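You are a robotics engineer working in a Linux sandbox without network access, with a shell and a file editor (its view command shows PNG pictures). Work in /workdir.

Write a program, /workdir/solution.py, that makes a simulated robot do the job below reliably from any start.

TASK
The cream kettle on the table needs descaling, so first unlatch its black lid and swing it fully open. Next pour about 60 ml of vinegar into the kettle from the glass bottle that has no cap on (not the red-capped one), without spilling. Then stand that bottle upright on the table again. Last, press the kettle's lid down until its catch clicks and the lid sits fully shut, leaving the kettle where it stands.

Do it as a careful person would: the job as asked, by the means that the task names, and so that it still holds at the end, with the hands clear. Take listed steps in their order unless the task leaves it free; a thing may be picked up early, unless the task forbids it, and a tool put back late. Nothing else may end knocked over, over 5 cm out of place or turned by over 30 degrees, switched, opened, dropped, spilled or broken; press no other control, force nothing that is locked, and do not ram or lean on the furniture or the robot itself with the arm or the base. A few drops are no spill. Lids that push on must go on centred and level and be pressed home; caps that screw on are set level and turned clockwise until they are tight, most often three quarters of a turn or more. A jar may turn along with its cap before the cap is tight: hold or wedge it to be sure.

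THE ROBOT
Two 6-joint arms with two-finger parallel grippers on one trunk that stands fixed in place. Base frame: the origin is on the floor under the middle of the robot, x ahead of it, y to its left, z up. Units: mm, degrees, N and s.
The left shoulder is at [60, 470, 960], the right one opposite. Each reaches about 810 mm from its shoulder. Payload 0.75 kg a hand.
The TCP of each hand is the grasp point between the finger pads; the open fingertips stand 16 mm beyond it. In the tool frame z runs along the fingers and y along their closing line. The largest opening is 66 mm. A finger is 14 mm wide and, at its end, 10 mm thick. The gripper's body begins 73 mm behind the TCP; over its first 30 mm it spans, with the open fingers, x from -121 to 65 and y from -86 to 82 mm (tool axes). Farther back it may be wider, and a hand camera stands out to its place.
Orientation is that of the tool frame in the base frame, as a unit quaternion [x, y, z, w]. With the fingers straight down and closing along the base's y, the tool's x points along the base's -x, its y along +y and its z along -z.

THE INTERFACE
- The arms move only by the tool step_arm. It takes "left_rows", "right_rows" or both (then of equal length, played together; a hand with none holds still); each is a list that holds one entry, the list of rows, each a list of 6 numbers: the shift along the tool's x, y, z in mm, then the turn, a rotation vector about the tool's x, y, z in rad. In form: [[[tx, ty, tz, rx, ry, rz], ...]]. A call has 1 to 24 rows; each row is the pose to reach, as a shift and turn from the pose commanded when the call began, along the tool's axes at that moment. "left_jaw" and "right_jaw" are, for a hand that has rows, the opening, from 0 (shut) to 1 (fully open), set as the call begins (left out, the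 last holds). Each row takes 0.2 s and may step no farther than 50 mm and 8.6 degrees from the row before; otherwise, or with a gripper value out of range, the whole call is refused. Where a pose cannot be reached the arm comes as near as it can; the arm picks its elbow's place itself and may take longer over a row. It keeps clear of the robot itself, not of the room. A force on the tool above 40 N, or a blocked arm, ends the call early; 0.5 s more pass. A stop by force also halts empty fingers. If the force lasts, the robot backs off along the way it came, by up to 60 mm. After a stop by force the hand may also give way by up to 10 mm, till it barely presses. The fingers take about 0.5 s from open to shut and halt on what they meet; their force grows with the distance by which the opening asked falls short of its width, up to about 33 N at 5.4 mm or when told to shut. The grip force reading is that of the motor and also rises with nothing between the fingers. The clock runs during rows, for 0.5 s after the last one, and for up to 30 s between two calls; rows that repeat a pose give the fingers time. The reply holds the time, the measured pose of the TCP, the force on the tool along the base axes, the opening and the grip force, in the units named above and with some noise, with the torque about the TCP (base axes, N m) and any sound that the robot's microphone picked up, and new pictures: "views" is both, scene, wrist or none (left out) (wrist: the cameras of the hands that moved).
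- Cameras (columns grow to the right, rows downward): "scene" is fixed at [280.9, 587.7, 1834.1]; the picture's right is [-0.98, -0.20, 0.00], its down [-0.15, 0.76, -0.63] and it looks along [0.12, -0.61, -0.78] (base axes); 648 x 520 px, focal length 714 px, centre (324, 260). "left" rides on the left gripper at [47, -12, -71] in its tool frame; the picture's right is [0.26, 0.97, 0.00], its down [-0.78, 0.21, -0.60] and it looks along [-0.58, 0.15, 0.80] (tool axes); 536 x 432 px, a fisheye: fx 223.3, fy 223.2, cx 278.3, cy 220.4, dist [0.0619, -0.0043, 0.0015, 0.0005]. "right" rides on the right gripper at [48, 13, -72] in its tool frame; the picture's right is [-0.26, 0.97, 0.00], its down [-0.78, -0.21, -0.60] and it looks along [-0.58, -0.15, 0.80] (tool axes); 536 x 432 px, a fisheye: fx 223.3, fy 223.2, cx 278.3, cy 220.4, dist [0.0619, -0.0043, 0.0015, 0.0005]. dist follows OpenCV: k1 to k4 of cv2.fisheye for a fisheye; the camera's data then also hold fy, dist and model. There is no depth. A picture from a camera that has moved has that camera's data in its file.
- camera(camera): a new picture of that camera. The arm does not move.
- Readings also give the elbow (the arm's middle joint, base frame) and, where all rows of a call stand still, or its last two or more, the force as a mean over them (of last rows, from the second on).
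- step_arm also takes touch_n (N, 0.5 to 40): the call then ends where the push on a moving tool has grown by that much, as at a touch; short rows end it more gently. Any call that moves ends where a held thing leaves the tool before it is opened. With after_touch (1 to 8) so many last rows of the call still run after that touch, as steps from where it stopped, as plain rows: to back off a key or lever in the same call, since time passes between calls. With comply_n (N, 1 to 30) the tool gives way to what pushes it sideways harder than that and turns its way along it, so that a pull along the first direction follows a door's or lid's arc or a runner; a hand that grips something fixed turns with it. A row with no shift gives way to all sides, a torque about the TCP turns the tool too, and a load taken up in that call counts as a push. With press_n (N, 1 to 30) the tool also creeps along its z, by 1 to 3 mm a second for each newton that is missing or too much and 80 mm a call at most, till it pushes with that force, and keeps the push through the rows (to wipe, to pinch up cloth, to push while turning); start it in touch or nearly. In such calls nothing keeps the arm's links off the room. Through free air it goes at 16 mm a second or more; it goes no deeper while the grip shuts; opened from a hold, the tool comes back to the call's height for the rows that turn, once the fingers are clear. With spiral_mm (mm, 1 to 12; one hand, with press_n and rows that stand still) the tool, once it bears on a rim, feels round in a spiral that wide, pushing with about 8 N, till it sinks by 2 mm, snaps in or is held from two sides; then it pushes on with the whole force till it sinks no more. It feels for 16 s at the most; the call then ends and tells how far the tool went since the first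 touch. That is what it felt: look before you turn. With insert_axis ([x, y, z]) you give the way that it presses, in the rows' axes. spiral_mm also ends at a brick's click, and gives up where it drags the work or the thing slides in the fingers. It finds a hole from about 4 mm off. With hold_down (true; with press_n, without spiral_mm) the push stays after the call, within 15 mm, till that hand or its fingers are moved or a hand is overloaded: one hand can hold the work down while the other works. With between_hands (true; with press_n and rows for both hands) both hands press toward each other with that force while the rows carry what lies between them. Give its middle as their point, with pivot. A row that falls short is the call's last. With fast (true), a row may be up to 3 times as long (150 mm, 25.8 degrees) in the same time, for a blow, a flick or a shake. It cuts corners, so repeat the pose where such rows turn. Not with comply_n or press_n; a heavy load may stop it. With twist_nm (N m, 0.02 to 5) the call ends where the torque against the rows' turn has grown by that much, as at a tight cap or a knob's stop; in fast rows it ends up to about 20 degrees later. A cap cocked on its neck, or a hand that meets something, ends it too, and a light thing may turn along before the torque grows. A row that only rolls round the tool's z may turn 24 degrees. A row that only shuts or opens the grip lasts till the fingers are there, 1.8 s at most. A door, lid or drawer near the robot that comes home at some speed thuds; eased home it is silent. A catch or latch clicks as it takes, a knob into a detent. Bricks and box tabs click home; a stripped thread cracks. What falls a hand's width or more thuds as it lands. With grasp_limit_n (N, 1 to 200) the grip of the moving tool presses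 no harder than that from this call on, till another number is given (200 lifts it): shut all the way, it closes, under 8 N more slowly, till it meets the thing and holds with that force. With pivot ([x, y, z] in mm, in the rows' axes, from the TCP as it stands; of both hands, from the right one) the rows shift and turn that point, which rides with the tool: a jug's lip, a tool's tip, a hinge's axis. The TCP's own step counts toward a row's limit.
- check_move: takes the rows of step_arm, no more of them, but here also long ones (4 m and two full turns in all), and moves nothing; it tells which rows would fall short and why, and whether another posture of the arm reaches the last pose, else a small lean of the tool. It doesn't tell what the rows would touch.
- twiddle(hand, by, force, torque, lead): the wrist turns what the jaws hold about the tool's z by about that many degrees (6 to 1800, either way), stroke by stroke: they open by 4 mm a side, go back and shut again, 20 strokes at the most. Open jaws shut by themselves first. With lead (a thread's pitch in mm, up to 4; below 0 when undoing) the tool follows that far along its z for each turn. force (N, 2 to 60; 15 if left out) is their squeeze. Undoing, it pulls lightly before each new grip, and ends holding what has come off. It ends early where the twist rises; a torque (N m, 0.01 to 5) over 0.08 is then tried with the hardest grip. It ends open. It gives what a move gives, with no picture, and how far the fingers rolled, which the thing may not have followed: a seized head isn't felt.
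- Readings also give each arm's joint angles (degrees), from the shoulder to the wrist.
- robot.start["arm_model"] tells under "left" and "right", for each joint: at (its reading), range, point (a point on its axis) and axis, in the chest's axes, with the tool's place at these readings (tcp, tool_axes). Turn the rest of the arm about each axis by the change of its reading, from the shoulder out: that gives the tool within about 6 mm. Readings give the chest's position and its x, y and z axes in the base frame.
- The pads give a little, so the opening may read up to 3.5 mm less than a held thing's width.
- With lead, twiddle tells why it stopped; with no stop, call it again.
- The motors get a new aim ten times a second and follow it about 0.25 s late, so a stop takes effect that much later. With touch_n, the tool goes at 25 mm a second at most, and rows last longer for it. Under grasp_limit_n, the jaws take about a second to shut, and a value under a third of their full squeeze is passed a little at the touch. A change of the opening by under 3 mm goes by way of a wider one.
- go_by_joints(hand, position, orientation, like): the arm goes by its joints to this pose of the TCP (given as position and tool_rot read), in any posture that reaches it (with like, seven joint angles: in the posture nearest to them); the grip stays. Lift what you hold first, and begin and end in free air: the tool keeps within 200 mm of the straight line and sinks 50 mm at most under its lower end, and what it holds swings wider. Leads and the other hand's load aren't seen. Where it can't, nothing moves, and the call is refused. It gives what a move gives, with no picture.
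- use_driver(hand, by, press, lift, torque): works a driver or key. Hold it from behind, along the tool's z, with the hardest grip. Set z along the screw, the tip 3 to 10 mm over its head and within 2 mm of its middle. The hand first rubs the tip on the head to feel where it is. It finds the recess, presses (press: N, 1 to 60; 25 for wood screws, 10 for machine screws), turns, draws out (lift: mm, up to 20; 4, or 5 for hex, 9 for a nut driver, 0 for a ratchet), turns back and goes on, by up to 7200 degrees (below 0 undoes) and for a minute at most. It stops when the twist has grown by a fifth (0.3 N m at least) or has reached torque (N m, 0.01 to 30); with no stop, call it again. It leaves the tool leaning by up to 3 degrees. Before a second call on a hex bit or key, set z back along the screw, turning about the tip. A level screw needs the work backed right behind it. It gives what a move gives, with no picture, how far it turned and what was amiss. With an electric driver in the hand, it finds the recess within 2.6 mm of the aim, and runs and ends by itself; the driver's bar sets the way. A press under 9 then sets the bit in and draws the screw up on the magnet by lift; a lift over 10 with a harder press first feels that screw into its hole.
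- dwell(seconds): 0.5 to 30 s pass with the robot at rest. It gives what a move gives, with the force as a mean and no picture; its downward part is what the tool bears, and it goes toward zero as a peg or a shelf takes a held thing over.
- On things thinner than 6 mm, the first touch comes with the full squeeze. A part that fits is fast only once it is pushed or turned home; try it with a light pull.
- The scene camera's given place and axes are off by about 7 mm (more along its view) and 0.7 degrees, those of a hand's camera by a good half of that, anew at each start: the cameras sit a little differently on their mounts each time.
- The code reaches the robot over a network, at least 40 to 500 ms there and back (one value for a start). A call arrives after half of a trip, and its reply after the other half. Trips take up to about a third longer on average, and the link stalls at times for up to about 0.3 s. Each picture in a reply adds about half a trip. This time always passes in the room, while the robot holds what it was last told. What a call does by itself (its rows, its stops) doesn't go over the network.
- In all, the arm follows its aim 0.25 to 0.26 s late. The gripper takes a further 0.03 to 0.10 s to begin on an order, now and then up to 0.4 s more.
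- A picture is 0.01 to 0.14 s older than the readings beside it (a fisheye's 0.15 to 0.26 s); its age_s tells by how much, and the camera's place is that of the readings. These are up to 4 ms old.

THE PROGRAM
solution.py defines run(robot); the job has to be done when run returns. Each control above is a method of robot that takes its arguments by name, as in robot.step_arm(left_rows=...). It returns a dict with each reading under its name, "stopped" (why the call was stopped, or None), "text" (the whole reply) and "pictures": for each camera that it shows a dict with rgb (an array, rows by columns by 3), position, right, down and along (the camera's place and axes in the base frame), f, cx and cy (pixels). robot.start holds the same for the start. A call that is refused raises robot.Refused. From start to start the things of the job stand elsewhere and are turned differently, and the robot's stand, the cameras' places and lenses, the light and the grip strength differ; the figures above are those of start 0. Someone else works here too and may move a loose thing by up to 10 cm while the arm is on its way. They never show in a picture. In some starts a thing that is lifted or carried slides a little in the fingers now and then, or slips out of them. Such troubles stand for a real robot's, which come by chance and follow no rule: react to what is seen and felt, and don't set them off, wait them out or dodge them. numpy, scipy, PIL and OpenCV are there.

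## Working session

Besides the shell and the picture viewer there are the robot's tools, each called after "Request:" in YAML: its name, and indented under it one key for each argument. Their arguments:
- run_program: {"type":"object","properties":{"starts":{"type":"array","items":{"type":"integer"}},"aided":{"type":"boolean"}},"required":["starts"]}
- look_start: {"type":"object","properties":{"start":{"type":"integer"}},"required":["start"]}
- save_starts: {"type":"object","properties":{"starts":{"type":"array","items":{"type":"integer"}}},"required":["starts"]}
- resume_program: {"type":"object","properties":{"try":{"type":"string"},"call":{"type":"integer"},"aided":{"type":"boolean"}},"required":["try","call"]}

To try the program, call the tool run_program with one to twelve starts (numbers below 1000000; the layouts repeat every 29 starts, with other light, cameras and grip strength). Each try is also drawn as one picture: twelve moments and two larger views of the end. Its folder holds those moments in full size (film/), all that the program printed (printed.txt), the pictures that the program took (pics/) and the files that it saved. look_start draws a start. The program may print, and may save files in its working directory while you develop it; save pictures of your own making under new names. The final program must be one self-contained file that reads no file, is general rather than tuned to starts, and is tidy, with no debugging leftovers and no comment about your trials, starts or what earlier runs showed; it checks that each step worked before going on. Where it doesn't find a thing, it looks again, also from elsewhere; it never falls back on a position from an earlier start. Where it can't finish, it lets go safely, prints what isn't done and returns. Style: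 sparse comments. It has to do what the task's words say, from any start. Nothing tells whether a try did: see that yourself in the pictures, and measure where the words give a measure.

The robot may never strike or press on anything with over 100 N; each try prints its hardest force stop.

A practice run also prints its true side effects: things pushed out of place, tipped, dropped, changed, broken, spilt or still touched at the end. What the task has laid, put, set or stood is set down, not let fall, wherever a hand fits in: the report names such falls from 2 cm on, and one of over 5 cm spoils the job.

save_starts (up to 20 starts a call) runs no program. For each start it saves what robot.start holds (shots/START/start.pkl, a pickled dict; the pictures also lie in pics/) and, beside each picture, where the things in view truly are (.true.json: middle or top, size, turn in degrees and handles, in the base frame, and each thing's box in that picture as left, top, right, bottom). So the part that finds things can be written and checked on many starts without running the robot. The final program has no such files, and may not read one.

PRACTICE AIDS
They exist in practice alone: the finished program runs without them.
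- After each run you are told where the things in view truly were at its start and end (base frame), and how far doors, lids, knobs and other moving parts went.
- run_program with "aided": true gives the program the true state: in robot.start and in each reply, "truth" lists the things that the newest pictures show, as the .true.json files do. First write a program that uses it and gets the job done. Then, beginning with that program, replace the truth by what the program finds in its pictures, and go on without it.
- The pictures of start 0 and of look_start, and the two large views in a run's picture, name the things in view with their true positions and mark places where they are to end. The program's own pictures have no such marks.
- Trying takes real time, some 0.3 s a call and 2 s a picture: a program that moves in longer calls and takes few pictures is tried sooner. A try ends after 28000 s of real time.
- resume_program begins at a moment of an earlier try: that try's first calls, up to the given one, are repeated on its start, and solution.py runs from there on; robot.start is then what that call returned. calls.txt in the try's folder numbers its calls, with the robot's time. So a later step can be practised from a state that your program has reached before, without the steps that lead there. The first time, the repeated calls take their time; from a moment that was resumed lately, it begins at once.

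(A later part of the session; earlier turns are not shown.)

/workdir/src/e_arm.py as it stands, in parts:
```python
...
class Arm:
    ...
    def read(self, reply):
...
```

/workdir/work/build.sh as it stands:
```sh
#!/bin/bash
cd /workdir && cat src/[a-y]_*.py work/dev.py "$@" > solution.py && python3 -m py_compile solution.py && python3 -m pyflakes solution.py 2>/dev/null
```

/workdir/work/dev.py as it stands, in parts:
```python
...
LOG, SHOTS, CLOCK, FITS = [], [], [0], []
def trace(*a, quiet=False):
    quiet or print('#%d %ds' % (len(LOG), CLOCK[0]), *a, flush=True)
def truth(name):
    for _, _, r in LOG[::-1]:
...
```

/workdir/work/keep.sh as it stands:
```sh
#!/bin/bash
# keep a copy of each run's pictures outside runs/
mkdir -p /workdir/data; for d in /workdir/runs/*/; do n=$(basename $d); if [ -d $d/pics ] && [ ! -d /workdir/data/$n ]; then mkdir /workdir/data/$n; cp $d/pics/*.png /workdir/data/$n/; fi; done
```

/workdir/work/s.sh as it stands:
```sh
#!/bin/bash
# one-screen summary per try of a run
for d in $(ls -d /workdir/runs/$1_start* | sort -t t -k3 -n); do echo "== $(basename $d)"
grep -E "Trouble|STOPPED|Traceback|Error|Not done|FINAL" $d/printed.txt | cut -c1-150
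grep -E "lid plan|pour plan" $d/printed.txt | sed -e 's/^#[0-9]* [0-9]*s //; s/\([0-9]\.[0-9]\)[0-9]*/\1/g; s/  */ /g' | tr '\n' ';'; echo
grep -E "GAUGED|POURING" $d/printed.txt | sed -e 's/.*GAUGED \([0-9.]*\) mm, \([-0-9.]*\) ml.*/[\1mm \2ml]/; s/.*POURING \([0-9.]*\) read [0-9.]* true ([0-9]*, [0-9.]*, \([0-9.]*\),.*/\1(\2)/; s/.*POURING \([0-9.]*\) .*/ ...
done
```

Request:
run_program:
  starts: [4,1,5,10,6,7,8,11]
  aided: true

```text
start 4: the program ran to its end; ended at 645 s after 195 calls; force stops 0; side effects: kettle was pushed out of place; picture: runs/017_start4/film.png
truly, at the start (base frame, mm): kettle lid middle [395.0, 22.0, 1019.0], turned to -0.0 degrees (shut 0.0, open 82.0); vinegar bottle middle [366.0, -197.0, 911.0], turned 70.0 degrees; kettle middle [404.0, 49.0, 918.0], turned 72.0 degrees; work table top [630.0, 150.0, 820.0], turned -90.0 degrees; lid middle [350.0, -350.0, 828.0], turned -90.0 degrees
truly, at the end (base frame, mm): kettle lid middle [356.0, 29.0, 1019.0], turned to -0.0 degrees (shut 0.0, open 82.0); vinegar bottle middle [366.0, -197.0, 911.0], turned 70.0 degrees; kettle middle [380.0, 44.0, 918.0], turned 33.0 degrees; work table top [630.0, 150.0, 820.0], turned -90.0 degrees; lid middle [350.0, -350.0, 828.0], turned -90.0 degrees
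truly, parts that move: kettle lid turns from 0 (shut) to 82 (open) degrees: -0 at the start, -0 to 60.5 on the way, -0 at the end; kettle switch turns from 0 (shut) to 14 (open) degrees: -0 at the start, -0 to -0 on the way, 0 at the end
0.7  0.   0.   0.   0. ] setting 0.0 lid -0.0 [380.0, 44.0, 918.0] 33.0 0 [366.0, -197.0, 911.0] 0
#183 610s run left 1 at [ 340.7   22.5 1058.2] err [ 0.1 -1.1 -3.9] q [-49.  27.  56. -24.  86.  56.] trim [ 0.3  1.   0.1 -0.5  0.2 -0.2] F [ 17.  -20.1   8.4] open 48.2
#184 610s run left 1 at [ 340.3   23.5 1062.8] err [-0.3 -0.1  0.7] q [-49.  26.  56. -24.  86.  56.] trim [ 0.3  1.   0.2 -0.5  0.2 -0.1] F [ 12.6 -14.    4. ] open 48.2
#186 618s run left 11 at [ 355.    33.8 1089.7] err [0.7 0.1 2.7] q [-40.  29.  54. -46.  92.  59.] trim [ 0.3  1.2  0.2 -0.4  0.3 -0.2] F [-17.7  12.2 -10.1] open 23.2
#186 618s swung 21.0 23.2 15.7 [[380.0, 44.0, 918.0], 33.0, 0]
#187 621s run left 11 at [ 373.3   46.6 1107.9] err [-1.  -0.2  5. ] q [-33.  35.  52. -66.  98.  59.] trim [ 0.3  1.4  0.3 -0.4  0.3 -0.3] F [-2.9 -1.9  3.6] open 22.8
#187 621s swung 42.0 22.8 30.6 [[380.0, 44.0, 918.0], 33.0, 0]
#188 624s run left 11 at [ 393.5   60.7 1116.1] err [-4.3 -1.4  7.1] q [-29.  40.  55. -86. 104.  58.] trim [ 0.5  1.6  0.1  0.3  0.3 -0.2] F [-13.4   3.6   3.5] open 22.1
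#188 624s swung 64.0 22.1 43.2 [[380.0, 44.0, 918.0], 33.0, 0]
#189 627s run left 11 at [ 417.8   78.  1119.3] err [-3.7  0.4 14.8] q [ -27.   46.   57. -105.  109.   57.] trim [0.6 2.1 0.4 0.9 0.1 0. ] F [ 4.8 -7.3 15.7] open 22.1
#189 627s swung 85.0 22.1 60.5 [[380.0, 44.0, 918.0], 32.0, 0]
#190 629s HEARD ['heard: click']
#191 630s run left 3 at [ 450.1  106.2 1081.2] err [  4.3   1.8 -10.2] q [ -23.   52.   53. -103.  112.   55.] trim [0.4 1.5 0.6 0.6 0.  0.1] F [-24.2   8.5   1.9] open 48.0
#192 632s run left 3 at [ 473.9  130.8 1065.2] err [ 1.5 -0.4 -5.8] q [ -20.   56.   47. -103.  114.   52.] trim [0.4 1.1 0.8 0.5 0.1 0.2] F [-26.6   8.9   1.2] open 48.0
#193 632s FIT after Kettle merit 0.17 share 0.22 support 19 x [ 5.5 -1.9  1.8  0.7  3.4 -2.3  0.  -0.   0.   1.2] setting 1.2 lid -0.0 [380.0, 44.0, 918.0] 33.0 0 [366.0, -197.0, 911.0] 0
Trouble: the lid did not stay open
#193 632s STEP recover
#195 644s run left 24 at [ 300.7  474.  1149.2] err [ 0.1  4.2 -8.4] q [  1. -19.  92.  -1. 108.   1.] trim [-0.3  1.1  0.   0.9  0.5 -0.5] F [12.4 -0.5  9.1] open 48.0
#195 644s STEP leave
Not done: opening the lid, pouring (0 ml measured), shutting the lid
#196 644s FIT final Bottle merit 0.78 share 0.78 support 89 x [ 0.  -0.5 -0.  -0.  -0.   0.1  0.1  0.1 -0.   3.3] setting 80.3 lid -0.0 [380.0, 44.0, 918.0] 33.0 0 [366.0, -197.0, 911.0] 0
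#196 644s FINAL scene level 80.3 (0.78) from 80.9: 1 ml

start 1: the program ran to its end; ended at 662 s after 212 calls; force stops 0; side effects: none; picture: runs/017_start1/film.png
truly, at the start (base frame, mm): kettle lid middle [381.0, 168.0, 1019.0], turned to -0.0 degrees (shut 0.0, open 82.0); vinegar bottle middle [422.0, -151.0, 911.0], turned 135.0 degrees; kettle middle [374.0, 140.0, 918.0], turned -103.0 degrees; work table top [680.0, 200.0, 820.0], turned -90.0 degrees; lid middle [400.0, -300.0, 828.0], turned -90.0 degrees; kettle switch middle [274.0, 139.0, 842.0], turned to -0.0 degrees (shut 0.0, open 14.0)
truly, at the end (base frame, mm): kettle lid middle [382.0, 167.0, 1019.0], turned to -0.0 degrees (shut 0.0, open 82.0); vinegar bottle middle [423.0, -151.0, 911.0], turned 135.0 degrees; kettle middle [381.0, 139.0, 918.0], turned -91.0 degrees; work table top [680.0, 200.0, 820.0], turned -90.0 degrees; lid middle [400.0, -300.0, 828.0], turned -90.0 degrees; kettle switch middle [284.0, 117.0, 842.0], turned to 0.0 degrees (shut 0.0, open 14.0)
truly, parts that move: kettle lid turns from 0 (shut) to 82 (open) degrees: -0 at the start, -0 to 78.3 on the way, -0 at the end; kettle switch turns from 0 (shut) to 14 (open) degrees: -0 at the start, -0 to -0 on the way, 0 at the end; right table drawer slides from 0 (shut) to 320 (open) mm: 0 at the start, 0 to 0 on the way, 0 at the end
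1   88.3 1102.5] err [-0.7 -0.3 -0.4] q [-75.  31.  80.  92. 102. 144.] trim [ 0.2  0.6 -0.2  0.2 -0.  -0.1] F [  3.6 -19.8  -2.3] open 47.9
#197 623s FIT track Kettle merit 0.24 share 0.45 support 22 x [ 1.4 -0.4  0.3 -0.2 -0.1  0.1 -0.   0.  -0.  -0. ] setting 82.0 lid 76.1 [381.0, 136.0, 918.0] -94.0 0 [423.0, -151.0, 911.0] 0
#199 632s run left 11 at [ 369.1  117.4 1101. ] err [ 1.4  0.4 -1.3] q [-74.  24.  85.  83.  98. 127.] trim [ 0.1  0.5 -0.3  0.1  0.  -0.2] F [  5.  -13.4   0.2] open 23.4
#199 632s swung 61.0 23.4 54.8 [[381.0, 136.0, 918.0], -94.0, 0]
#200 635s run left 11 at [ 371.3  142.7 1089.3] err [ 1.7  0.  -2.7] q [-72.  16.  92.  75.  90. 109.] trim [-0.   0.4 -0.3  0.1  0.2 -0.3] F [  7.9 -16.9   0.2] open 23.5
#200 635s swung 39.0 23.5 34.0 [[380.0, 135.0, 918.0], -94.0, 0]
#201 638s run left 10 at [ 371.1  161.2 1072.6] err [ 0.1 -0.1 -2.3] q [-70.   9. 100.  69.  80.  92.] trim [-0.   0.1 -0.3  0.1  0.  -0.4] F [  8.8 -17.3   0.6] open 23.5
#201 638s swung 20.0 23.5 15.7 [[379.0, 136.0, 919.0], -93.0, 1]
#202 641s HEARD ['heard: click']
#202 641s run left 10 at [ 373.3  175.1 1053.4] err [1.4 1.9 0.8] q [-67.   2. 110.  67.  67.  74.] trim [-0.1  0.1 -0.2  0.  -0.1 -0.4] F [  8.2 -14.7   0.1] open 23.5
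#202 641s swung 0.0 23.5 -0.0 [[381.0, 139.0, 918.0], -91.0, 0]
#203 642s press 1 [ 373.3  175.2 1053.4] [  6.5 -13.3   1.8] -0.0
#204 643s press 2 [ 373.2  175.3 1053.2] [  7.6 -14.4   2.5] -0.0
#205 644s press 3 [ 373.2  175.2 1053.1] [  6.1 -11.2   5.1] -0.0
#208 648s run left 3 at [ 339.9  171.8 1065.9] err [-0.5  0.6 -0.6] q [-72.  -1. 111.  65.  72.  74.] trim [-0.1  0.2 -0.4 -0.  -0.  -0.1] F [ 1.9 -0.1 -8.8] open 48.4
#209 650s run left 3 at [ 309.   167.3 1082.8] err [-0.4 -0.6  0.2] q [-77.  -3. 109.  64.  77.  74.] trim [-0.1  0.2 -0.4 -0.1 -0.1 -0.1] F [ 2.1 -2.  -7.8] open 48.4
#210 650s FIT after Kettle merit 0.44 share 0.55 support 58 x [-1.1  2.7  0.4 -0.3 -1.  -0.6 -0.   0.  -0.   0.2] setting 0.2 lid -0.0 [381.0, 139.0, 918.0] -91.0 0 [423.0, -151.0, 911.0] 0
#210 650s STEP leave
#212 661s run left 20 at [ 268.   230.8 1226.5] err [-1.9  0.9  3.6] q [-49.   1.  54.   0. 124. -49.] trim [ 0.1  0.4 -0.2 -0.2 -0.1 -0.3] F [-10.5  10.5 -17.6] open 48.4
Done; poured about 70 ml.
#213 661s FIT final Bottle merit 0.58 share 0.58 support 66 x [-0.1  0.1 -2.1 -0.   0.1 -0.1  0.2 -0.2  0.  -0.1] setting 49.9 lid -0.0 [381.0, 139.0, 918.0] -91.0 0 [423.0, -151.0, 911.0] 0
#213 661s FINAL scene level 49.9 (0.58) from 81.7: 72 ml

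start 5: the program ran to its end; ended at 722 s after 224 calls; force stops 0; side effects: none; picture: runs/017_start5/film.png
truly, at the start (base frame, mm): kettle lid middle [383.0, 123.0, 1019.0], turned to -0.0 degrees (shut 0.0, open 82.0); vinegar bottle middle [352.0, -111.0, 911.0], turned -8.0 degrees; kettle middle [367.0, 100.0, 918.0], turned -123.0 degrees; work table top [630.0, 250.0, 820.0], turned -90.0 degrees; kettle switch middle [273.0, 133.0, 842.0], turned to -0.0 degrees (shut 0.0, open 14.0); lid middle [350.0, -250.0, 828.0], turned -90.0 degrees
truly, at the end (base frame, mm): kettle lid middle [383.0, 124.0, 1019.0], turned to -0.0 degrees (shut 0.0, open 82.0); vinegar bottle middle [357.0, -113.0, 911.0], turned -21.0 degrees; kettle middle [366.0, 102.0, 918.0], turned -126.0 degrees; work table top [630.0, 250.0, 820.0], turned -90.0 degrees; kettle switch middle [274.0, 140.0, 842.0], turned to 0.0 degrees (shut 0.0, open 14.0); lid middle [350.0, -250.0, 828.0], turned -90.0 degrees
truly, parts that move: kettle lid turns from 0 (shut) to 82 (open) degrees: -0 at the start, -0 to 82 on the way, -0 at the end; kettle switch turns from 0 (shut) to 14 (open) degrees: -0 at the start, -0 to -0 on the way, 0 at the end; right table drawer slides from 0 (shut) to 320 (open) mm: 0 at the start, 0 to 0 on the way, 0 at the end
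 1089.3] err [-0.8 -0.4 -0.8] q [-80.  23.  96.  97.  92. 133.] trim [ 0.1  0.3 -0.1  0.  -0.2  0.1] F [-2.   0.1 -9.2] open 48.2
#209 677s FIT track Kettle merit 0.34 share 0.59 support 28 x [-0.4  0.7  0.8 -0.4 -0.1  0.  -0.  -0.  -0.   0. ] setting 82.0 lid 81.8 [365.0, 99.0, 918.0] -124.0 0 [357.0, -113.0, 911.0] 0
#211 686s run left 11 at [ 349.8   95.8 1091. ] err [-1.  -0.4 -0.5] q [-77.  16.  97.  84.  83. 125.] trim [ 0.2  0.3 -0.2 -0.  -0.2  0.2] F [  0.8 -11.4   0.1] open 23.0
#211 686s swung 61.0 23.0 59.4 [[364.0, 99.0, 918.0], -124.0, 0]
#212 689s run left 11 at [ 363.8  116.5 1081.5] err [-1.6 -1.1 -0.1] q [-72.   8. 100.  72.  71. 118.] trim [ 0.3  0.3 -0.2  0.  -0.1  0.3] F [ -0.1 -15.3   0.3] open 23.0
#212 689s swung 39.0 23.0 37.7 [[365.0, 99.0, 918.0], -124.0, 0]
#213 692s run left 10 at [ 373.8  132.6 1065. ] err [-2.3 -0.7  0.1] q [-66.   2. 105.  60.  57. 113.] trim [ 0.4  0.5 -0.4 -0.   0.   0.6] F [  1.6 -15.1   1. ] open 23.0
#213 692s swung 20.0 23.0 18.0 [[365.0, 100.0, 918.0], -125.0, 0]
#214 695s HEARD ['heard: click']
#214 695s run left 10 at [ 383.   142.2 1045.3] err [-0.  -1.3  2.5] q [-57.  -3. 109.  46.  42. 113.] trim [ 0.5  0.5 -0.3 -0.2  0.   0.4] F [  1.9 -13.8   4.8] open 23.0
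#214 695s swung 0.0 23.0 -0.0 [[366.0, 102.0, 918.0], -126.0, 0]
#215 697s press 1 [ 383.   142.3 1045.2] [  4.3 -13.7   6.5] -0.0
#216 698s press 2 [ 383.   142.3 1045.2] [  3.7 -11.2   6.7] -0.0
#217 699s press 3 [ 383.1  142.3 1045. ] [  2.3 -10.2   9. ] -0.0
#220 705s run left 3 at [ 360.2  156.8 1062.6] err [ 1.9  2.9 -4.3] q [-59.  -8. 111.  44.  46. 115.] trim [ 0.2  0.4 -0.5 -0.   0.1  0.1] F [ 6.  -7.1 -3.7] open 48.1
#221 707s run left 3 at [ 337.3  165.2 1085. ] err [ 2.   0.5 -0.9] q [-63. -12. 111.  43.  51. 115.] trim [ 0.1  0.3 -0.5 -0.2  0.2  0.4] F [  8.2 -12.1   0.4] open 48.1
#222 707s FIT after Kettle merit 0.42 share 0.51 support 54 x [ 2.1 -0.5  1.7  0.1  0.4  0.7 -0.   0.   0.  -0.2] setting -0.2 lid -0.0 [366.0, 102.0, 918.0] -126.0 0 [357.0, -113.0, 911.0] 0
#222 707s STEP leave
#224 721s run left 26 at [ 280.8  216.6 1226.4] err [-0.3  0.6  3.3] q [-49.   6.  49.  -0. 125. -49.] trim [ 0.   0.5 -0.3  0.   0.3  0.2] F [-10.   10.5 -17. ] open 48.1
Done; poured about 66 ml.
#225 721s FIT final Bottle merit 0.62 share 0.62 support 70 x [ 0.2  0.5 -0.2 -0.   0.   0.   0.1 -0.   0.  -2.3] setting 53.7 lid -0.0 [366.0, 102.0, 918.0] -126.0 0 [357.0, -113.0, 911.0] 0
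#225 721s FINAL scene level 53.7 (0.62) from 82.2: 65 ml

start 10: the program ran to its end; ended at 447 s after 98 calls; force stops 0; side effects: none; picture: runs/017_start10/film.png
truly, at the start (base frame, mm): kettle lid middle [359.0, 25.0, 1019.0], turned to -0.0 degrees (shut 0.0, open 82.0); vinegar bottle middle [434.0, -323.0, 911.0], turned -67.0 degrees; kettle middle [373.0, 1.0, 918.0], turned -58.0 degrees; lid middle [350.0, -350.0, 828.0], turned -90.0 degrees
truly, at the end (base frame, mm): kettle lid middle [388.0, -17.0, 1076.0], turned to 81.7 degrees (shut 0.0, open 82.0); vinegar bottle middle [433.0, -323.0, 911.0], turned -67.0 degrees; kettle middle [376.0, 0.0, 918.0], turned -57.0 degrees; lid middle [350.0, -350.0, 828.0], turned -90.0 degrees
truly, parts that move: kettle lid turns from 0 (shut) to 82 (open) degrees: -0 at the start, -0 to 81.7 on the way, 81.7 at the end; kettle switch turns from 0 (shut) to 14 (open) degrees: -0 at the start, -0 to -0 on the way, 0 at the end
-1.0 lid 81.7 [376.0, 0.0, 918.0] -57.0 0 [402.0, -150.0, 1073.0] 4
#85 414s slid 1.7 0.5
#86 420s run right 20 at [ 436.  -320.8  969. ] err [ 1.  -1.7  1.8] q [ 38.   2. 146.  44. -56. -17.] trim [ 0.  -0.  -0.4  0.2 -0.4  0.2] F [-1.6 -3.9  3.8] open 56.8
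#87 420s FIT load Bottle merit 0.40 share 0.43 support 29 x [-0.6  0.   0.   0.   0.6 -0.   0.  -0.  -0.   0. ] setting -1.0 lid 81.7 [376.0, 0.0, 918.0] -57.0 0 [435.0, -324.0, 973.0] 1
#87 420s slid 0.6 0.6
#88 423s run right 5 at [ 437.4 -320.6  922.2] err [ 2.4 -1.5  1. ] q [ 38.  14. 147.  40. -66.  -8.] trim [ 0.2 -0.1 -0.2  0.2 -0.2  0.2] F [2.4 1.  5.5] open 56.8
#89 424s run right 1 at [ 436.4 -319.8  921. ] err [ 1.4 -0.7 -0.2] q [ 38.  14. 147.  40. -65.  -8.] trim [ 0.3 -0.3 -0.1  0.3 -0.2  0.2] F [ 2.   1.6 -1. ] open 56.8
#90 426s run right 5 at [ 434.1 -319.6  908.2] err [-0.9 -0.5  1. ] q [ 39.  17. 147.  39. -68.  -6.] trim [ 0.2 -0.  -0.2 -0.  -0.3  0.4] F [4.1 0.5 4.9] open 56.8
#91 427s run right 1 at [ 433.9 -319.5  907.1] err [-1.1 -0.4  1.4] q [ 39.  17. 147.  39. -68.  -6.] trim [ 0.2  0.1 -0.   0.1 -0.3  0.5] F [-1.7 -0.7  8.7] open 56.8
#92 428s run right 1 at [ 434.1 -319.5  907.1] err [-0.9 -0.4  1.4] q [ 39.  18. 147.  39. -69.  -6.] trim [ 0.2  0.3  0.1  0.1 -0.2  0.6] F [-5.3 -1.6  9.2] open 56.8
#92 428s set down [-0.9 -0.4 -0.1] {'name': 'vinegar bottle', 'centre': [433.0, -323.0, 911.0], 'size': [58.0, 58.0, 183.0], 'yaw': -67.0, 'tilt': 0, 'foot_top_z': [820.0, 1003.0]}
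#94 432s run right 3 at [ 399.2 -321.6  907.4] err [-0.4 -0.9 -4.2] q [ 45.  15. 153.  44. -72.  -5.] trim [ 0.3 -0.1  0.   0.2 -0.1  0.5] F [  7.4   4.7 -11.1] open 65.7
#95 434s run right 5 at [ 346.1 -324.4  915.5] err [ 1.1 -0.5 -1.1] q [ 57.  11. 160.  57. -75.  -5.] trim [ 0.4 -0.4  0.1  0.3  0.1  0.3] F [  7.    4.7 -12.3] open 65.7
#96 434s FIT track Bottle merit 0.51 share 0.51 support 41 x [ 3.2 -0.1 -2.3 -0.   0.3  0.   0.  -0.  -0.   0. ] setting 71.7 lid 81.7 [376.0, 0.0, 918.0] -57.0 0 [433.0, -323.0, 911.0] 0
#98 446s run right 40 at [ 298.6 -464.9 1160.5] err [-2.1  5.3  2.2] q [  1. -20.  91.   0. 109.   1.] trim [-0.1 -0.2  0.2  0.1 -0.  -0.1] F [ -8.8   0.4 -11.3] open 65.7
#98 446s STEP leave
Not done: pouring (0 ml measured), shutting the lid
#99 446s FIT final Bottle merit 0.77 share 0.77 support 86 x [-0.1  0.4  4.4 -0.  -0.1  0.1  0.2  0.3 -0.  -1.2] setting 81.8 lid 81.7 [376.0, 0.0, 918.0] -57.0 0 [433.0, -323.0, 911.0] 0
#99 446s FINAL scene level 81.8 (0.77) from 81.9: 0 ml

start 6: the program ran to its end; ended at 410 s after 144 calls; force stops 0; side effects: none; picture: runs/017_start6/film.png
truly, at the start (base frame, mm): kettle lid middle [398.0, 114.0, 1019.0], turned to -0.0 degrees (shut 0.0, open 82.0); vinegar bottle middle [276.0, -105.0, 911.0], turned 81.0 degrees; kettle middle [391.0, 86.0, 918.0], turned -102.0 degrees; work table top [630.0, 200.0, 820.0], turned -90.0 degrees; lid middle [350.0, -300.0, 828.0], turned -90.0 degrees; kettle switch middle [292.0, 83.0, 842.0], turned to -0.0 degrees (shut 0.0, open 14.0)
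truly, at the end (base frame, mm): kettle lid middle [396.0, 114.0, 1019.0], turned to -0.0 degrees (shut 0.0, open 82.0); vinegar bottle middle [277.0, -105.0, 911.0], turned 80.0 degrees; kettle middle [391.0, 86.0, 918.0], turned -101.0 degrees; work table top [630.0, 200.0, 820.0], turned -90.0 degrees; lid middle [350.0, -300.0, 828.0], turned -90.0 degrees; kettle switch middle [291.0, 81.0, 842.0], turned to 0.0 degrees (shut 0.0, open 14.0)
truly, parts that move: kettle lid turns from 0 (shut) to 82 (open) degrees: -0 at the start, -0 to 82 on the way, -0 at the end; kettle switch turns from 0 (shut) to 14 (open) degrees: -0 at the start, -0 to -0 on the way, 0 at the end
eft 3 at [ 360.3   25.  1098.3] err [ 0.1  0.7 -0.2] q [-77.  38.  74. 104.  99. 144.] trim [ 0.1  0.5 -0.2  0.1  0.  -0.1] F [  3.3 -20.9  -5.1] open 48.1
#129 371s FIT track Kettle merit 0.26 share 0.44 support 25 x [ 1.3 -0.5  0.9  0.5  0.1 -0.5 -0.   0.  -0.   0. ] setting 82.0 lid 81.8 [392.0, 86.0, 918.0] -102.0 0 [277.0, -105.0, 911.0] 0
#131 379s run left 11 at [ 368.8   53.4 1097.7] err [1.6 0.8 0.8] q [-76.  33.  76.  93.  97. 128.] trim [ 0.   0.5 -0.2 -0.1  0.  -0.1] F [  4.3 -16.7   0.1] open 23.5
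#131 379s swung 61.0 23.5 59.7 [[391.0, 86.0, 918.0], -102.0, 0]
#132 382s run left 11 at [ 374.4   78.4 1087.5] err [1.5 1.5 1.3] q [-74.  27.  81.  83.  91. 110.] trim [-0.1  0.6 -0.3 -0.2  0.1 -0.1] F [  8.2 -19.2  -1.3] open 23.5
#132 382s swung 39.0 23.5 38.3 [[391.0, 86.0, 918.0], -102.0, 0]
#133 385s run left 10 at [ 378.7   96.  1071.1] err [1.8 1.8 1.9] q [-73.  21.  87.  75.  84.  95.] trim [-0.2  0.5 -0.1 -0.2 -0.2 -0.3] F [  6.7 -16.3  -0.5] open 23.5
#133 385s swung 20.0 23.5 19.6 [[391.0, 86.0, 918.0], -102.0, 0]
#134 388s HEARD ['heard: click']
#134 388s run left 10 at [ 380.5  107.7 1048.7] err [1.1 2.7 1.5] q [-70.  15.  96.  69.  72.  78.] trim [-0.3  0.6 -0.2 -0.4 -0.3 -0.4] F [  5.1 -11.9   0.6] open 23.5
#134 388s swung 0.0 23.5 -0.0 [[391.0, 86.0, 918.0], -101.0, 0]
#135 389s press 1 [ 380.8  108.7 1048.1] [  5.6 -11.7   2.4] -0.0
#136 390s press 2 [ 380.9  108.7 1047.9] [  5.9 -10.5   4.1] -0.0
#137 391s press 3 [ 380.8  108.7 1047.8] [ 4.1 -9.4  6.2] -0.0
#140 395s run left 3 at [ 344.1  100.6 1056.8] err [-2.3 -0.6 -4.1] q [-75.  13.  96.  67.  76.  77.] trim [-0.2  0.5 -0.3 -0.2 -0.3 -0.1] F [ 1.9 -1.3 -7.7] open 48.2
#141 397s run left 3 at [ 311.7   94.3 1071.7] err [-1.2 -1.9 -0.2] q [-80.  12.  95.  66.  81.  78.] trim [-0.   0.3 -0.2 -0.3 -0.4 -0. ] F [ 1.3 -1.  -8. ] open 48.2
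#142 397s FIT after Kettle merit 0.38 share 0.49 support 51 x [-6.4  1.7  1.8  2.6  2.8  0.1  0.   0.  -0.   0.3] setting 0.3 lid -0.0 [391.0, 86.0, 918.0] -101.0 0 [277.0, -105.0, 911.0] 0
#142 397s STEP leave
#144 409s run left 21 at [ 282.1  212.2 1222.5] err [ 0.3 -2.3 -0.6] q [-49.   6.  49.  -0. 125. -49.] trim [ 0.   0.4 -0.3 -0.2 -0.1 -0.1] F [ 0.5 -3.1 -7.1] open 48.2
Done; poured about 55 ml.
#145 409s FIT final Bottle merit 0.72 share 0.72 support 82 x [-1.3 -1.   0.1 -0.2  0.  -0.3  0.5  0.1 -0.   2.9] setting 58.9 lid -0.0 [391.0, 86.0, 918.0] -101.0 0 [277.0, -105.0, 911.0] 0
#145 409s FINAL scene level 58.9 (0.72) from 82.3: 53 ml

start 7: the program ran to its end; ended at 636 s after 204 calls; force stops 3, the hardest at 40 N; side effects: none; picture: runs/017_start7/film.png
truly, at the start (base frame, mm): kettle lid middle [452.0, 47.0, 1019.0], turned to -0.0 degrees (shut 0.0, open 82.0); vinegar bottle middle [487.0, -250.0, 911.0], turned 54.0 degrees; kettle middle [438.0, 22.0, 918.0], turned -119.0 degrees; work table top [680.0, 100.0, 820.0], turned -90.0 degrees; lid middle [400.0, -400.0, 828.0], turned -90.0 degrees
truly, at the end (base frame, mm): kettle lid middle [452.0, 46.0, 1019.0], turned to -0.0 degrees (shut 0.0, open 82.0); vinegar bottle middle [489.0, -252.0, 911.0], turned 45.0 degrees; kettle middle [438.0, 22.0, 918.0], turned -119.0 degrees; work table top [680.0, 100.0, 820.0], turned -90.0 degrees; lid middle [400.0, -400.0, 828.0], turned -90.0 degrees
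truly, parts that move: kettle lid turns from 0 (shut) to 82 (open) degrees: -0 at the start, -0 to 82 on the way, -0 at the end; kettle switch turns from 0 (shut) to 14 (open) degrees: -0 at the start, -0 to -0 on the way, 0 at the end
[ 408.6  -15.7 1095.4] err [-0.7 -0.7 -0.3] q [-74.  47.  55. 101.  89. 150.] trim [-0.  -0.1  0.   0.2  0.1 -0.1] F [-1.6  4.5 -2. ] open 48.5
#189 592s FIT track Kettle merit 0.33 share 0.61 support 27 x [-0.5 -0.6  0.6 -0.8  0.5 -0.1 -0.  -0.   0.   0. ] setting 82.0 lid 81.8 [438.0, 22.0, 918.0] -119.0 0 [489.0, -252.0, 911.0] 0
#191 601s run left 11 at [ 423.9   10.1 1095. ] err [1.  1.5 0.2] q [-71.  40.  57.  86.  85. 139.] trim [-0.1  0.  -0.2  0.1  0.2  0. ] F [  7.4 -26.1   1.5] open 23.2
#191 601s swung 61.0 23.2 59.2 [[438.0, 22.0, 918.0], -119.0, 0]
#192 604s run left 11 at [ 436.6   32.4 1085.7] err [1.2 1.7 0.7] q [-68.  33.  62.  71.  78. 129.] trim [-0.2  0.  -0.2  0.1  0.  -0.2] F [  8.5 -22.7   4.2] open 23.2
#192 604s swung 39.0 23.2 38.8 [[438.0, 22.0, 918.0], -119.0, 0]
#193 607s run left 10 at [ 446.2   49.4 1069.2] err [1.8 2.5 0.6] q [-64.  26.  70.  59.  68. 120.] trim [-0.3  0.  -0.1  0.  -0.2 -0.3] F [  7.7 -17.9   3.7] open 23.2
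#193 607s swung 20.0 23.2 19.8 [[438.0, 22.0, 918.0], -119.0, 0]
#194 611s HEARD ['heard: click']
#194 611s run left 10 at [ 453.    59.3 1046.6] err [ 2.7  2.  -0.4] q [-58.  20.  78.  46.  54. 113.] trim [-0.4 -0.1  0.2  0.1 -0.4 -0.4] F [  9.9 -14.    4.2] open 23.2
#194 611s swung 0.0 23.2 -0.0 [[438.0, 21.0, 918.0], -119.0, 0]
#195 612s press 1 [ 453.1   60.6 1046. ] [  9.6 -13.8   5.2] -0.0
#196 613s press 2 [ 453.2   60.8 1045.9] [  7.9 -10.8   6.6] -0.0
#197 614s press 3 [ 453.4   60.9 1045.8] [  7.4 -11.2   7. ] -0.0
#200 621s run left 3 at [ 421.7   60.8 1064.7] err [-1.3 -1.7 -3.2] q [-61.  16.  81.  46.  57. 112.] trim [-0.3 -0.2 -0.  -0.  -0.2 -0. ] F [ 10.3 -17.1   2. ] open 48.0
#201 622s run left 3 at [ 393.4   64.2 1084.6] err [-2.  -1.1 -2.7] q [-64.  12.  82.  46.  60. 112.] trim [-0.2 -0.3 -0.2 -0.1 -0.2  0.2] F [  5.  -11.1  -0.1] open 48.0
#202 622s FIT after Kettle merit 0.46 share 0.57 support 57 x [ 0.9  5.2  0.1  0.4 -0.5  0.2  0.   0.  -0.   0.1] setting 0.1 lid -0.0 [438.0, 22.0, 918.0] -119.0 0 [489.0, -252.0, 911.0] 0
#202 622s STEP leave
#204 635s run left 21 at [ 302.1  469.3 1158.4] err [ 1.6 -0.9  1. ] q [ -0. -19.  91.   0. 109.   0.] trim [-0.  -0.3 -0.  -0.2 -0.1  0.1] F [11.8  0.5  9.2] open 48.0
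Done; poured about 58 ml.
#205 635s FIT final Bottle merit 0.66 share 0.66 support 76 x [-0.3 -0.1 -4.7  0.1  0.1 -0.2 -0.2 -0.3  0.   0.1] setting 56.1 lid -0.0 [438.0, 22.0, 918.0] -119.0 0 [489.0, -252.0, 911.0] 0
#205 635s FINAL scene level 56.1 (0.66) from 80.5: 55 ml

start 8: the program ran to its end; ended at 580 s after 143 calls; force stops 0; side effects: vinegar is still touched; picture: runs/017_start8/film.png
truly, at the start (base frame, mm): kettle lid middle [425.0, 63.0, 1019.0], turned to -0.0 degrees (shut 0.0, open 82.0); vinegar bottle middle [469.0, -165.0, 911.0], turned 117.0 degrees; kettle middle [429.0, 35.0, 918.0], turned -82.0 degrees; work table top [680.0, 100.0, 820.0], turned -90.0 degrees; lid middle [400.0, -400.0, 828.0], turned -90.0 degrees
truly, at the end (base frame, mm): kettle lid middle [431.0, 12.0, 1076.0], turned to 81.8 degrees (shut 0.0, open 82.0); vinegar bottle middle [408.0, -149.0, 1061.0], turned 150.0 degrees; kettle middle [427.0, 34.0, 918.0], turned -83.0 degrees; work table top [680.0, 100.0, 820.0], turned -90.0 degrees; kettle switch middle [335.0, -3.0, 842.0], turned to 0.0 degrees (shut 0.0, open 14.0); lid middle [400.0, -400.0, 828.0], turned -90.0 degrees; right table drawer middle [471.0, -215.0, 721.0], slid to 0.0 (shut 0.0, open 320.0); teaspoon middle [660.0, -245.0, 827.0], turned 10.0 degrees; small bowl middle [726.0, -26.0, 845.0], turned 92.0 degrees; side plate middle [645.0, -390.0, 830.0], turned -90.0 degrees
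truly, parts that move: kettle lid turns from 0 (shut) to 82 (open) degrees: -0 at the start, -0 to 82 on the way, 81.8 at the end; kettle switch turns from 0 (shut) to 14 (open) degrees: -0 at the start, -0 to -0 on the way, 0 at the end; right table drawer slides from 0 (shut) to 320 (open) mm: 0 at the start, 0 to 0 on the way, 0 at the end
 recover
#137 437s STEP locate
#138 437s FIT locate Kettle merit 0.56 share 0.56 support 97 x [-0.6  2.4  6.   0.2  0.6 -0.7 -0.1 -0.4 -0.1  0. ] setting 82.0 lid 81.8 [427.0, 34.0, 918.0] -83.0 0 [407.0, -149.0, 1064.0] 5
#138 437s STEP gauge
Trouble: the bottle is not in the fingers
#138 437s STEP recover
#138 437s STEP locate
#139 437s FIT locate Kettle merit 0.55 share 0.56 support 96 x [-0.6  2.4  5.9  0.2  0.6 -0.7 -0.1 -0.4 -0.1  0. ] setting 82.0 lid 81.8 [427.0, 34.0, 918.0] -83.0 0 [408.0, -149.0, 1063.0] 5
#139 437s STEP gauge
Trouble: the bottle is not in the fingers
#139 437s STEP recover
#139 437s STEP locate
#140 437s FIT locate Kettle merit 0.55 share 0.56 support 97 x [-0.7  2.4  6.   0.2  0.6 -0.7 -0.2 -0.5 -0.1  0. ] setting 82.0 lid 81.8 [427.0, 34.0, 918.0] -83.0 0 [408.0, -149.0, 1062.0] 5
#140 437s STEP gauge
Trouble: the bottle is not in the fingers
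#140 437s STEP recover
#140 437s STEP locate
#141 437s FIT locate Kettle merit 0.55 share 0.56 support 96 x [-0.8  2.3  7.   0.2  0.6 -0.7 -0.3 -0.4  0.   0. ] setting 82.0 lid 81.8 [427.0, 34.0, 918.0] -83.0 0 [408.0, -149.0, 1062.0] 5
#141 437s STEP gauge
Trouble: the bottle is not in the fingers
#141 437s STEP recover
#141 437s STEP locate
#142 437s FIT locate Kettle merit 0.55 share 0.56 support 97 x [-0.7  2.3  7.   0.2  0.6 -0.7 -0.3 -0.4  0.   0. ] setting 82.0 lid 81.8 [427.0, 34.0, 918.0] -83.0 0 [408.0, -149.0, 1061.0] 5
#142 437s STEP gauge
Trouble: the bottle is not in the fingers
#142 437s STEP recover
#142 437s STEP locate
#143 437s FIT locate Kettle merit 0.55 share 0.56 support 97 x [-0.6  2.4  6.   0.2  0.6 -0.7 -0.1 -0.4 -0.   0. ] setting 82.0 lid 81.8 [427.0, 34.0, 918.0] -83.0 0 [408.0, -149.0, 1061.0] 5
#143 437s STEP gauge
Trouble: the bottle is not in the fingers
#143 437s STEP recover
#143 437s STEP stand_bottle
Trouble: the bottle is not in the fingers
#143 437s STEP recover
#143 437s STEP stand_bottle
Trouble: the bottle is not in the fingers
#143 437s STEP recover
#143 437s STEP stand_bottle
Trouble: the bottle is not in the fingers
#143 437s STEP recover
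#143 437s STEP stand_bottle
Trouble: the bottle is not in the fingers
Not done: pouring (48 ml measured), standing the bottle, shutting the lid, clearing the hands
#144 437s FIT final Bottle merit 0.47 share 0.47 support 54 x [-0.5 -0.5 -0.9  0.1 -0.1 -0.  -0.2 -0.1  0.  -1. ] setting 61.0 lid 81.8 [427.0, 34.0, 918.0] -83.0 0 [408.0, -149.0, 1061.0] 5
#144 437s FINAL scene level 61.0 (0.47) from 79.9: 43 ml

start 11: the program ran to its end; ended at 516 s after 172 calls; force stops 0; side effects: none; picture: runs/017_start11/film.png
truly, at the start (base frame, mm): kettle lid middle [542.0, 34.0, 1019.0], turned to -0.0 degrees (shut 0.0, open 82.0); vinegar bottle middle [579.0, -188.0, 911.0], turned -5.0 degrees; kettle middle [522.0, 53.0, 918.0], turned 137.0 degrees; work table top [780.0, 100.0, 820.0], turned -90.0 degrees; lid middle [500.0, -400.0, 828.0], turned -90.0 degrees
truly, at the end (base frame, mm): kettle lid middle [542.0, 32.0, 1019.0], turned to -0.0 degrees (shut 0.0, open 82.0); vinegar bottle middle [580.0, -185.0, 911.0], turned -14.0 degrees; kettle middle [522.0, 52.0, 918.0], turned 136.0 degrees; work table top [780.0, 100.0, 820.0], turned -90.0 degrees; lid middle [500.0, -400.0, 828.0], turned -90.0 degrees
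truly, parts that move: kettle lid turns from 0 (shut) to 82 (open) degrees: -0 at the start, -0 to 82 on the way, -0 at the end; right table drawer slides from 0 (shut) to 320 (open) mm: 0 at the start, 0 to 0 on the way, 0 at the end; kettle switch turns from 0 (shut) to 14 (open) degrees: -0 at the start, -0 to -0 on the way, 0 at the end
3.8   76.3 1100.4] err [ 1.8 -2.8  3. ] q [  67.   54.   41. -105.   64. -149.] trim [ 0.1  0.2 -0.1  0.1  0.  -0. ] F [-10.5 -24.8  -0.4] open 48.0
#157 475s run right 1 at [ 482.9   78.  1098.5] err [ 0.9 -1.1  1.1] q [  67.   55.   40. -105.   64. -149.] trim [ 0.1  0.1 -0.   0.1 -0.   0. ] F [-12.  -29.   -0.8] open 48.0
#159 482s run right 11 at [ 502.9   60.1 1096.9] err [0.3 0.4 0.2] q [  65.   51.   37.  -85.   61. -149.] trim [0.1 0.1 0.  0.  0.1 0.2] F [ -4.7 -12.   -9.5] open 23.4
#159 482s swung 61.0 23.4 61.2 [[522.0, 53.0, 918.0], 137.0, 0]
#160 485s run right 11 at [ 520.5   43.3 1088.7] err [-0.5  0.8  1.9] q [  61.   48.   36.  -65.   59. -147.] trim [ 0.1  0.   0.3  0.3 -0.1  0.2] F [17.  27.1  1.3] open 23.0
#160 485s swung 39.0 23.0 42.3 [[522.0, 53.0, 918.0], 137.0, 0]
#161 488s run right 10 at [ 535.5   28.  1071.5] err [ 1.2 -2.   1.1] q [  56.   45.   38.  -46.   56. -146.] trim [ 0.1  0.1  0.2  0.4 -0.1  0.1] F [22.  31.5  6.8] open 23.0
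#161 488s swung 20.0 23.0 21.8 [[521.0, 53.0, 918.0], 137.0, 0]
#162 490s run right 10 at [ 545.8   18.1 1048.7] err [ 2.8 -3.8 -0.1] q [  51.   43.   41.  -26.   52. -147.] trim [ 0.3  0.   0.3  0.6 -0.3  0. ] F [4.2 1.4 0.8] open 23.1
#162 490s swung 0.0 23.1 2.5 [[522.0, 52.0, 918.0], 136.0, 0]
#163 491s press 1 [ 546.    18.1 1048.8] [21.7 24.9  6.3] 2.6
#164 492s HEARD ['heard: click']
#164 492s press 2 [ 546.2   17.2 1046. ] [22.3 25.3  6. ] 0.6
#165 493s press 3 [ 546.4   17.1 1045. ] [23.2 25.5  7.3] -0.0
#168 500s run right 3 at [ 513.6   11.7 1072.2] err [-2.4  2.9 -3.3] q [  53.   35.   50.  -27.   51. -145.] trim [ 0.1 -0.2  0.6  0.5 -0.6  0.2] F [19.4 26.6  7.6] open 48.5
#169 502s run right 3 at [ 486.5    0.6 1092.2] err [-2.7  0.6 -2.2] q [  55.   29.   57.  -29.   51. -142.] trim [-0.  -0.   0.1  0.7 -0.4 -0.2] F [16.2 21.6  5.5] open 48.5
#170 502s FIT after Kettle merit 0.45 share 0.56 support 50 x [ 1.  -5.  -1.4 -1.   0.5 -0.6  0.  -0.   0.  -0.5] setting -0.5 lid -0.0 [522.0, 52.0, 918.0] 136.0 0 [580.0, -185.0, 911.0] 0
#170 502s STEP leave
#172 515s run right 23 at [ 300.9 -468.2 1157.8] err [ 0.7  1.9 -0.3] q [ -0. -19.  91.   1. 109.  -0.] trim [ 0.1  0.   0.   0.3 -0.2  0. ] F [13.1  1.1  8.8] open 48.5
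Done; poured about 63 ml.
#173 515s FIT final Bottle merit 0.65 share 0.65 support 74 x [ 0.6 -0.9 -2.4 -0.1  0.   0.1  0.2 -0.  -0.   2.3] setting 55.3 lid -0.0 [522.0, 52.0, 918.0] 136.0 0 [580.0, -185.0, 911.0] 0
#173 515s FINAL scene level 55.3 (0.65) from 82.7: 62 ml
```

```bash
cd /workdir; work/keep.sh; python - <<'E'
p='work/dev.py'; s=open(p).read()
s=s.replace("""    quiet or print('#%d %ds' % (len(LOG), CLOCK[0]), *a, flush=True)
""","""    quiet or _print('#%d %ds' % (len(LOG), CLOCK[0]), *a, file=_trace, flush=True)
_print, _trace = print, open('trace.txt', 'w')
def print(*a):
    trace(*a); _print(*a)
""")
open(p,'w').write(s)
E
sed -i 's#\$d/printed.txt#$(ls $d/trace.txt 2>/dev/null || ls $d/printed.txt)#g' work/s.sh
cat > work/p.sh <<'E'
#!/bin/bash
# compact view of a run's trace: p.sh RUN width from to [all]
d=/workdir/runs/$1; f=$(ls $d/trace.txt 2>/dev/null || ls $d/printed.txt)
awk -v a=${3:-0} -v b=${4:-9999} '/^#/{n=substr($1,2)+0} n>=a && n<=b' $f | { [ -n "$5" ] && cat || grep -v " run \(left\|right\) "; } | sed -e 's/share [0-9.]* //; s/  */ /g; s/\.0,/,/g; s/\.0\]/]/g; s/-0\. /0 /g; s/ 0\. / 0 /g; s/ 0\. / 0 /g' | cut -c1-${2:-200}
E
work/s.sh 017 | uniq | cut -c1-260
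```

```text
== 017_start1
Trouble: the lid did not stay open
#213 661s FINAL scene level 49.9 (0.58) from 81.7: 72 ml
lid plan 5.1 left (100, 40, 180);lid plan 6.3 left (110, 30, 180);lid plan 6.4 left (110, 30, 180);pour plan (270, -90, 350) [ 72. 30. 53. 36. 22. -37.] 4.5;lid plan 6.5 left (100, 30, 180);
[80.1mm 0.0ml] 83.59(85.5) [72.1mm 18.2ml] 85.53(86.5) [61.6mm 42.0ml] 86.81(88.5) [49.3mm 70.2ml] 
== 017_start4
Trouble: the lid did not stay open
#45 147s STOPPED stopped in row 4 (left hand): the held thing left the tool; the commanded pose is now the measured one [ -28.   37.   58.  -73.  101.
Trouble: stopped in row 4 (left hand): the held thing left the tool; the commanded pose is now the measured one
#66 226s STOPPED stopped in row 8 (left hand): the held thing left the tool; the commanded pose is now the measured one [ -27.   42.   57.  -84.  105.
Trouble: stopped in row 8 (left hand): the held thing left the tool; the commanded pose is now the measured one
#92 307s STOPPED stopped in row 6 (left hand): the held thing left the tool; the commanded pose is now the measured one [ -28.   44.   50.  -79.  107.
Trouble: stopped in row 6 (left hand): the held thing left the tool; the commanded pose is now the measured one
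#115 390s STOPPED stopped in row 5 (left hand): the held thing left the tool; the commanded pose is now the measured one [ -28.   44.   47.  -77.  108
Trouble: stopped in row 5 (left hand): the held thing left the tool; the commanded pose is now the measured one
#138 463s STOPPED stopped in row 12 (left hand): the held thing left the tool; the commanded pose is now the measured one [-28.  41.  54. -85. 103.  5
Trouble: stopped in row 12 (left hand): the held thing left the tool; the commanded pose is now the measured one
Trouble: the lid did not stay open
Not done: opening the lid, pouring (0 ml measured), shutting the lid
#196 644s FINAL scene level 80.3 (0.78) from 80.9: 1 ml
lid plan 5.6 left (210, 70, 180);lid plan 4.5 left (240, 80, 180);lid plan 4.5 left (230, 80, 180);lid plan 4.5 left (240, 80, 180);lid plan 4.5 left (240, 80, 180);lid plan 5.1 left (220, 70, 0);lid plan 5.1 left (220, 70, 0);lid plan 5.1 left (220, 70, 0);

== 017_start5
#225 721s FINAL scene level 53.7 (0.62) from 82.2: 65 ml
lid plan 4.9 left (110, 40, 180);pour plan (50, 105, 340) [ 59. 7. 90. -81. 28. 84.] 9.3;lid plan 4.9 left (110, 40, 180);
[79.4mm 0.0ml] 83.59(81.5) [79.1mm 0.6ml] 86.35(84.55) [71.5mm 17.9ml] 88.3(86.2) [61.0mm 41.7ml] 89.59(86.5) [60.3mm 43.4ml] 90.77(88.5) [50.5mm 65.6ml] 
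== 017_start6
#145 409s FINAL scene level 58.9 (0.72) from 82.3: 53 ml
lid plan 6.4 left (110, 30, 180);pour plan (280, -90, 340) [ 65. 15. 80. 77. 23. -79.] 3.6;lid plan 6.4 left (110, 30, 180);
[83.1mm 0.0ml] 83.59(85.5) [73.2mm 22.5ml] 85.33(87.5) [58.8mm 55.3ml] 
== 017_start7
#150 469s STOPPED stopped in row 8 (right hand): the force on the tool passed its limit at 40 N (the readings are from after the stop); the commanded 
#151 471s STOPPED stopped in row 9 (right hand): the force on the tool passed its limit at 40 N (the readings are from after the stop); the commanded 
#152 475s STOPPED stopped in row 15 (right hand): the force on the tool passed its limit at 40 N (the readings are from after the stop); the commanded
Trouble: stopped in row 15 (right hand): the force on the tool passed its limit at 40 N (the readings are from after the stop); the commanded pose is 
#172 525s STOPPED None [  2.  -9. 144.  -4.  -1.  30.] ["right hand out of reach, approached as far as the arm can: row 13 (row 13: the arm can't take
#205 635s FINAL scene level 56.1 (0.66) from 80.5: 55 ml
lid plan 4.8 left (110, 40, 180);pour plan (30, 105, 340) [ 56. 4. 92. -83. 40. 89.] 8.3;lid plan 4.8 left (110, 40, 180);
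[80.3mm 0.0ml] 83.59(81.5) [80.9mm -1.4ml] 86.43(84.5) [75.8mm 10.2ml] 88.75(86.5) [60.3mm 45.4ml] 89.79(87.5) [54.8mm 57.8ml] 
== 017_start8
Trouble: the bottle is not in the fingers
Not done: pouring (48 ml measured), standing the bottle, shutting the lid, clearing the hands
#144 437s FINAL scene level 61.0 (0.47) from 79.9: 43 ml
lid plan 8.8 right (100, 25, 180);pour plan (240, -120, 310) [ 82. 22. 70. -81. 44. 85.] 4.9;
[82.0mm 0.0ml] 83.59(85.85) [64.4mm 39.9ml] 84.87(87.15) [60.9mm 48.0ml] 85.73(90.0) 
== 017_start10
Trouble: no free way for the right arm
Not done: pouring (0 ml measured), shutting the lid
#99 446s FINAL scene level 81.8 (0.77) from 81.9: 0 ml
lid plan 6.6 right (80, 60, 0);pour plan (180, -90, 260) [ 84. 40. 51. 102. -53. -96.] 6.3;
[71.7mm 0.0ml] 
== 017_start11
#173 515s FINAL scene level 55.3 (0.65) from 82.7: 62 ml
lid plan 6.5 right (250, 40, 180);pour plan (30, -90, 340) [ 51. 17. 75. 69. 26. -71.] 4.3;lid plan 5.2 right (250, 40, 180);
[80.7mm 0.0ml] 83.59(83.25) [80.4mm 0.7ml] 86.34(85.5) [70.5mm 23.1ml] 88.05(87.5) [53.1mm 62.7ml] 
```

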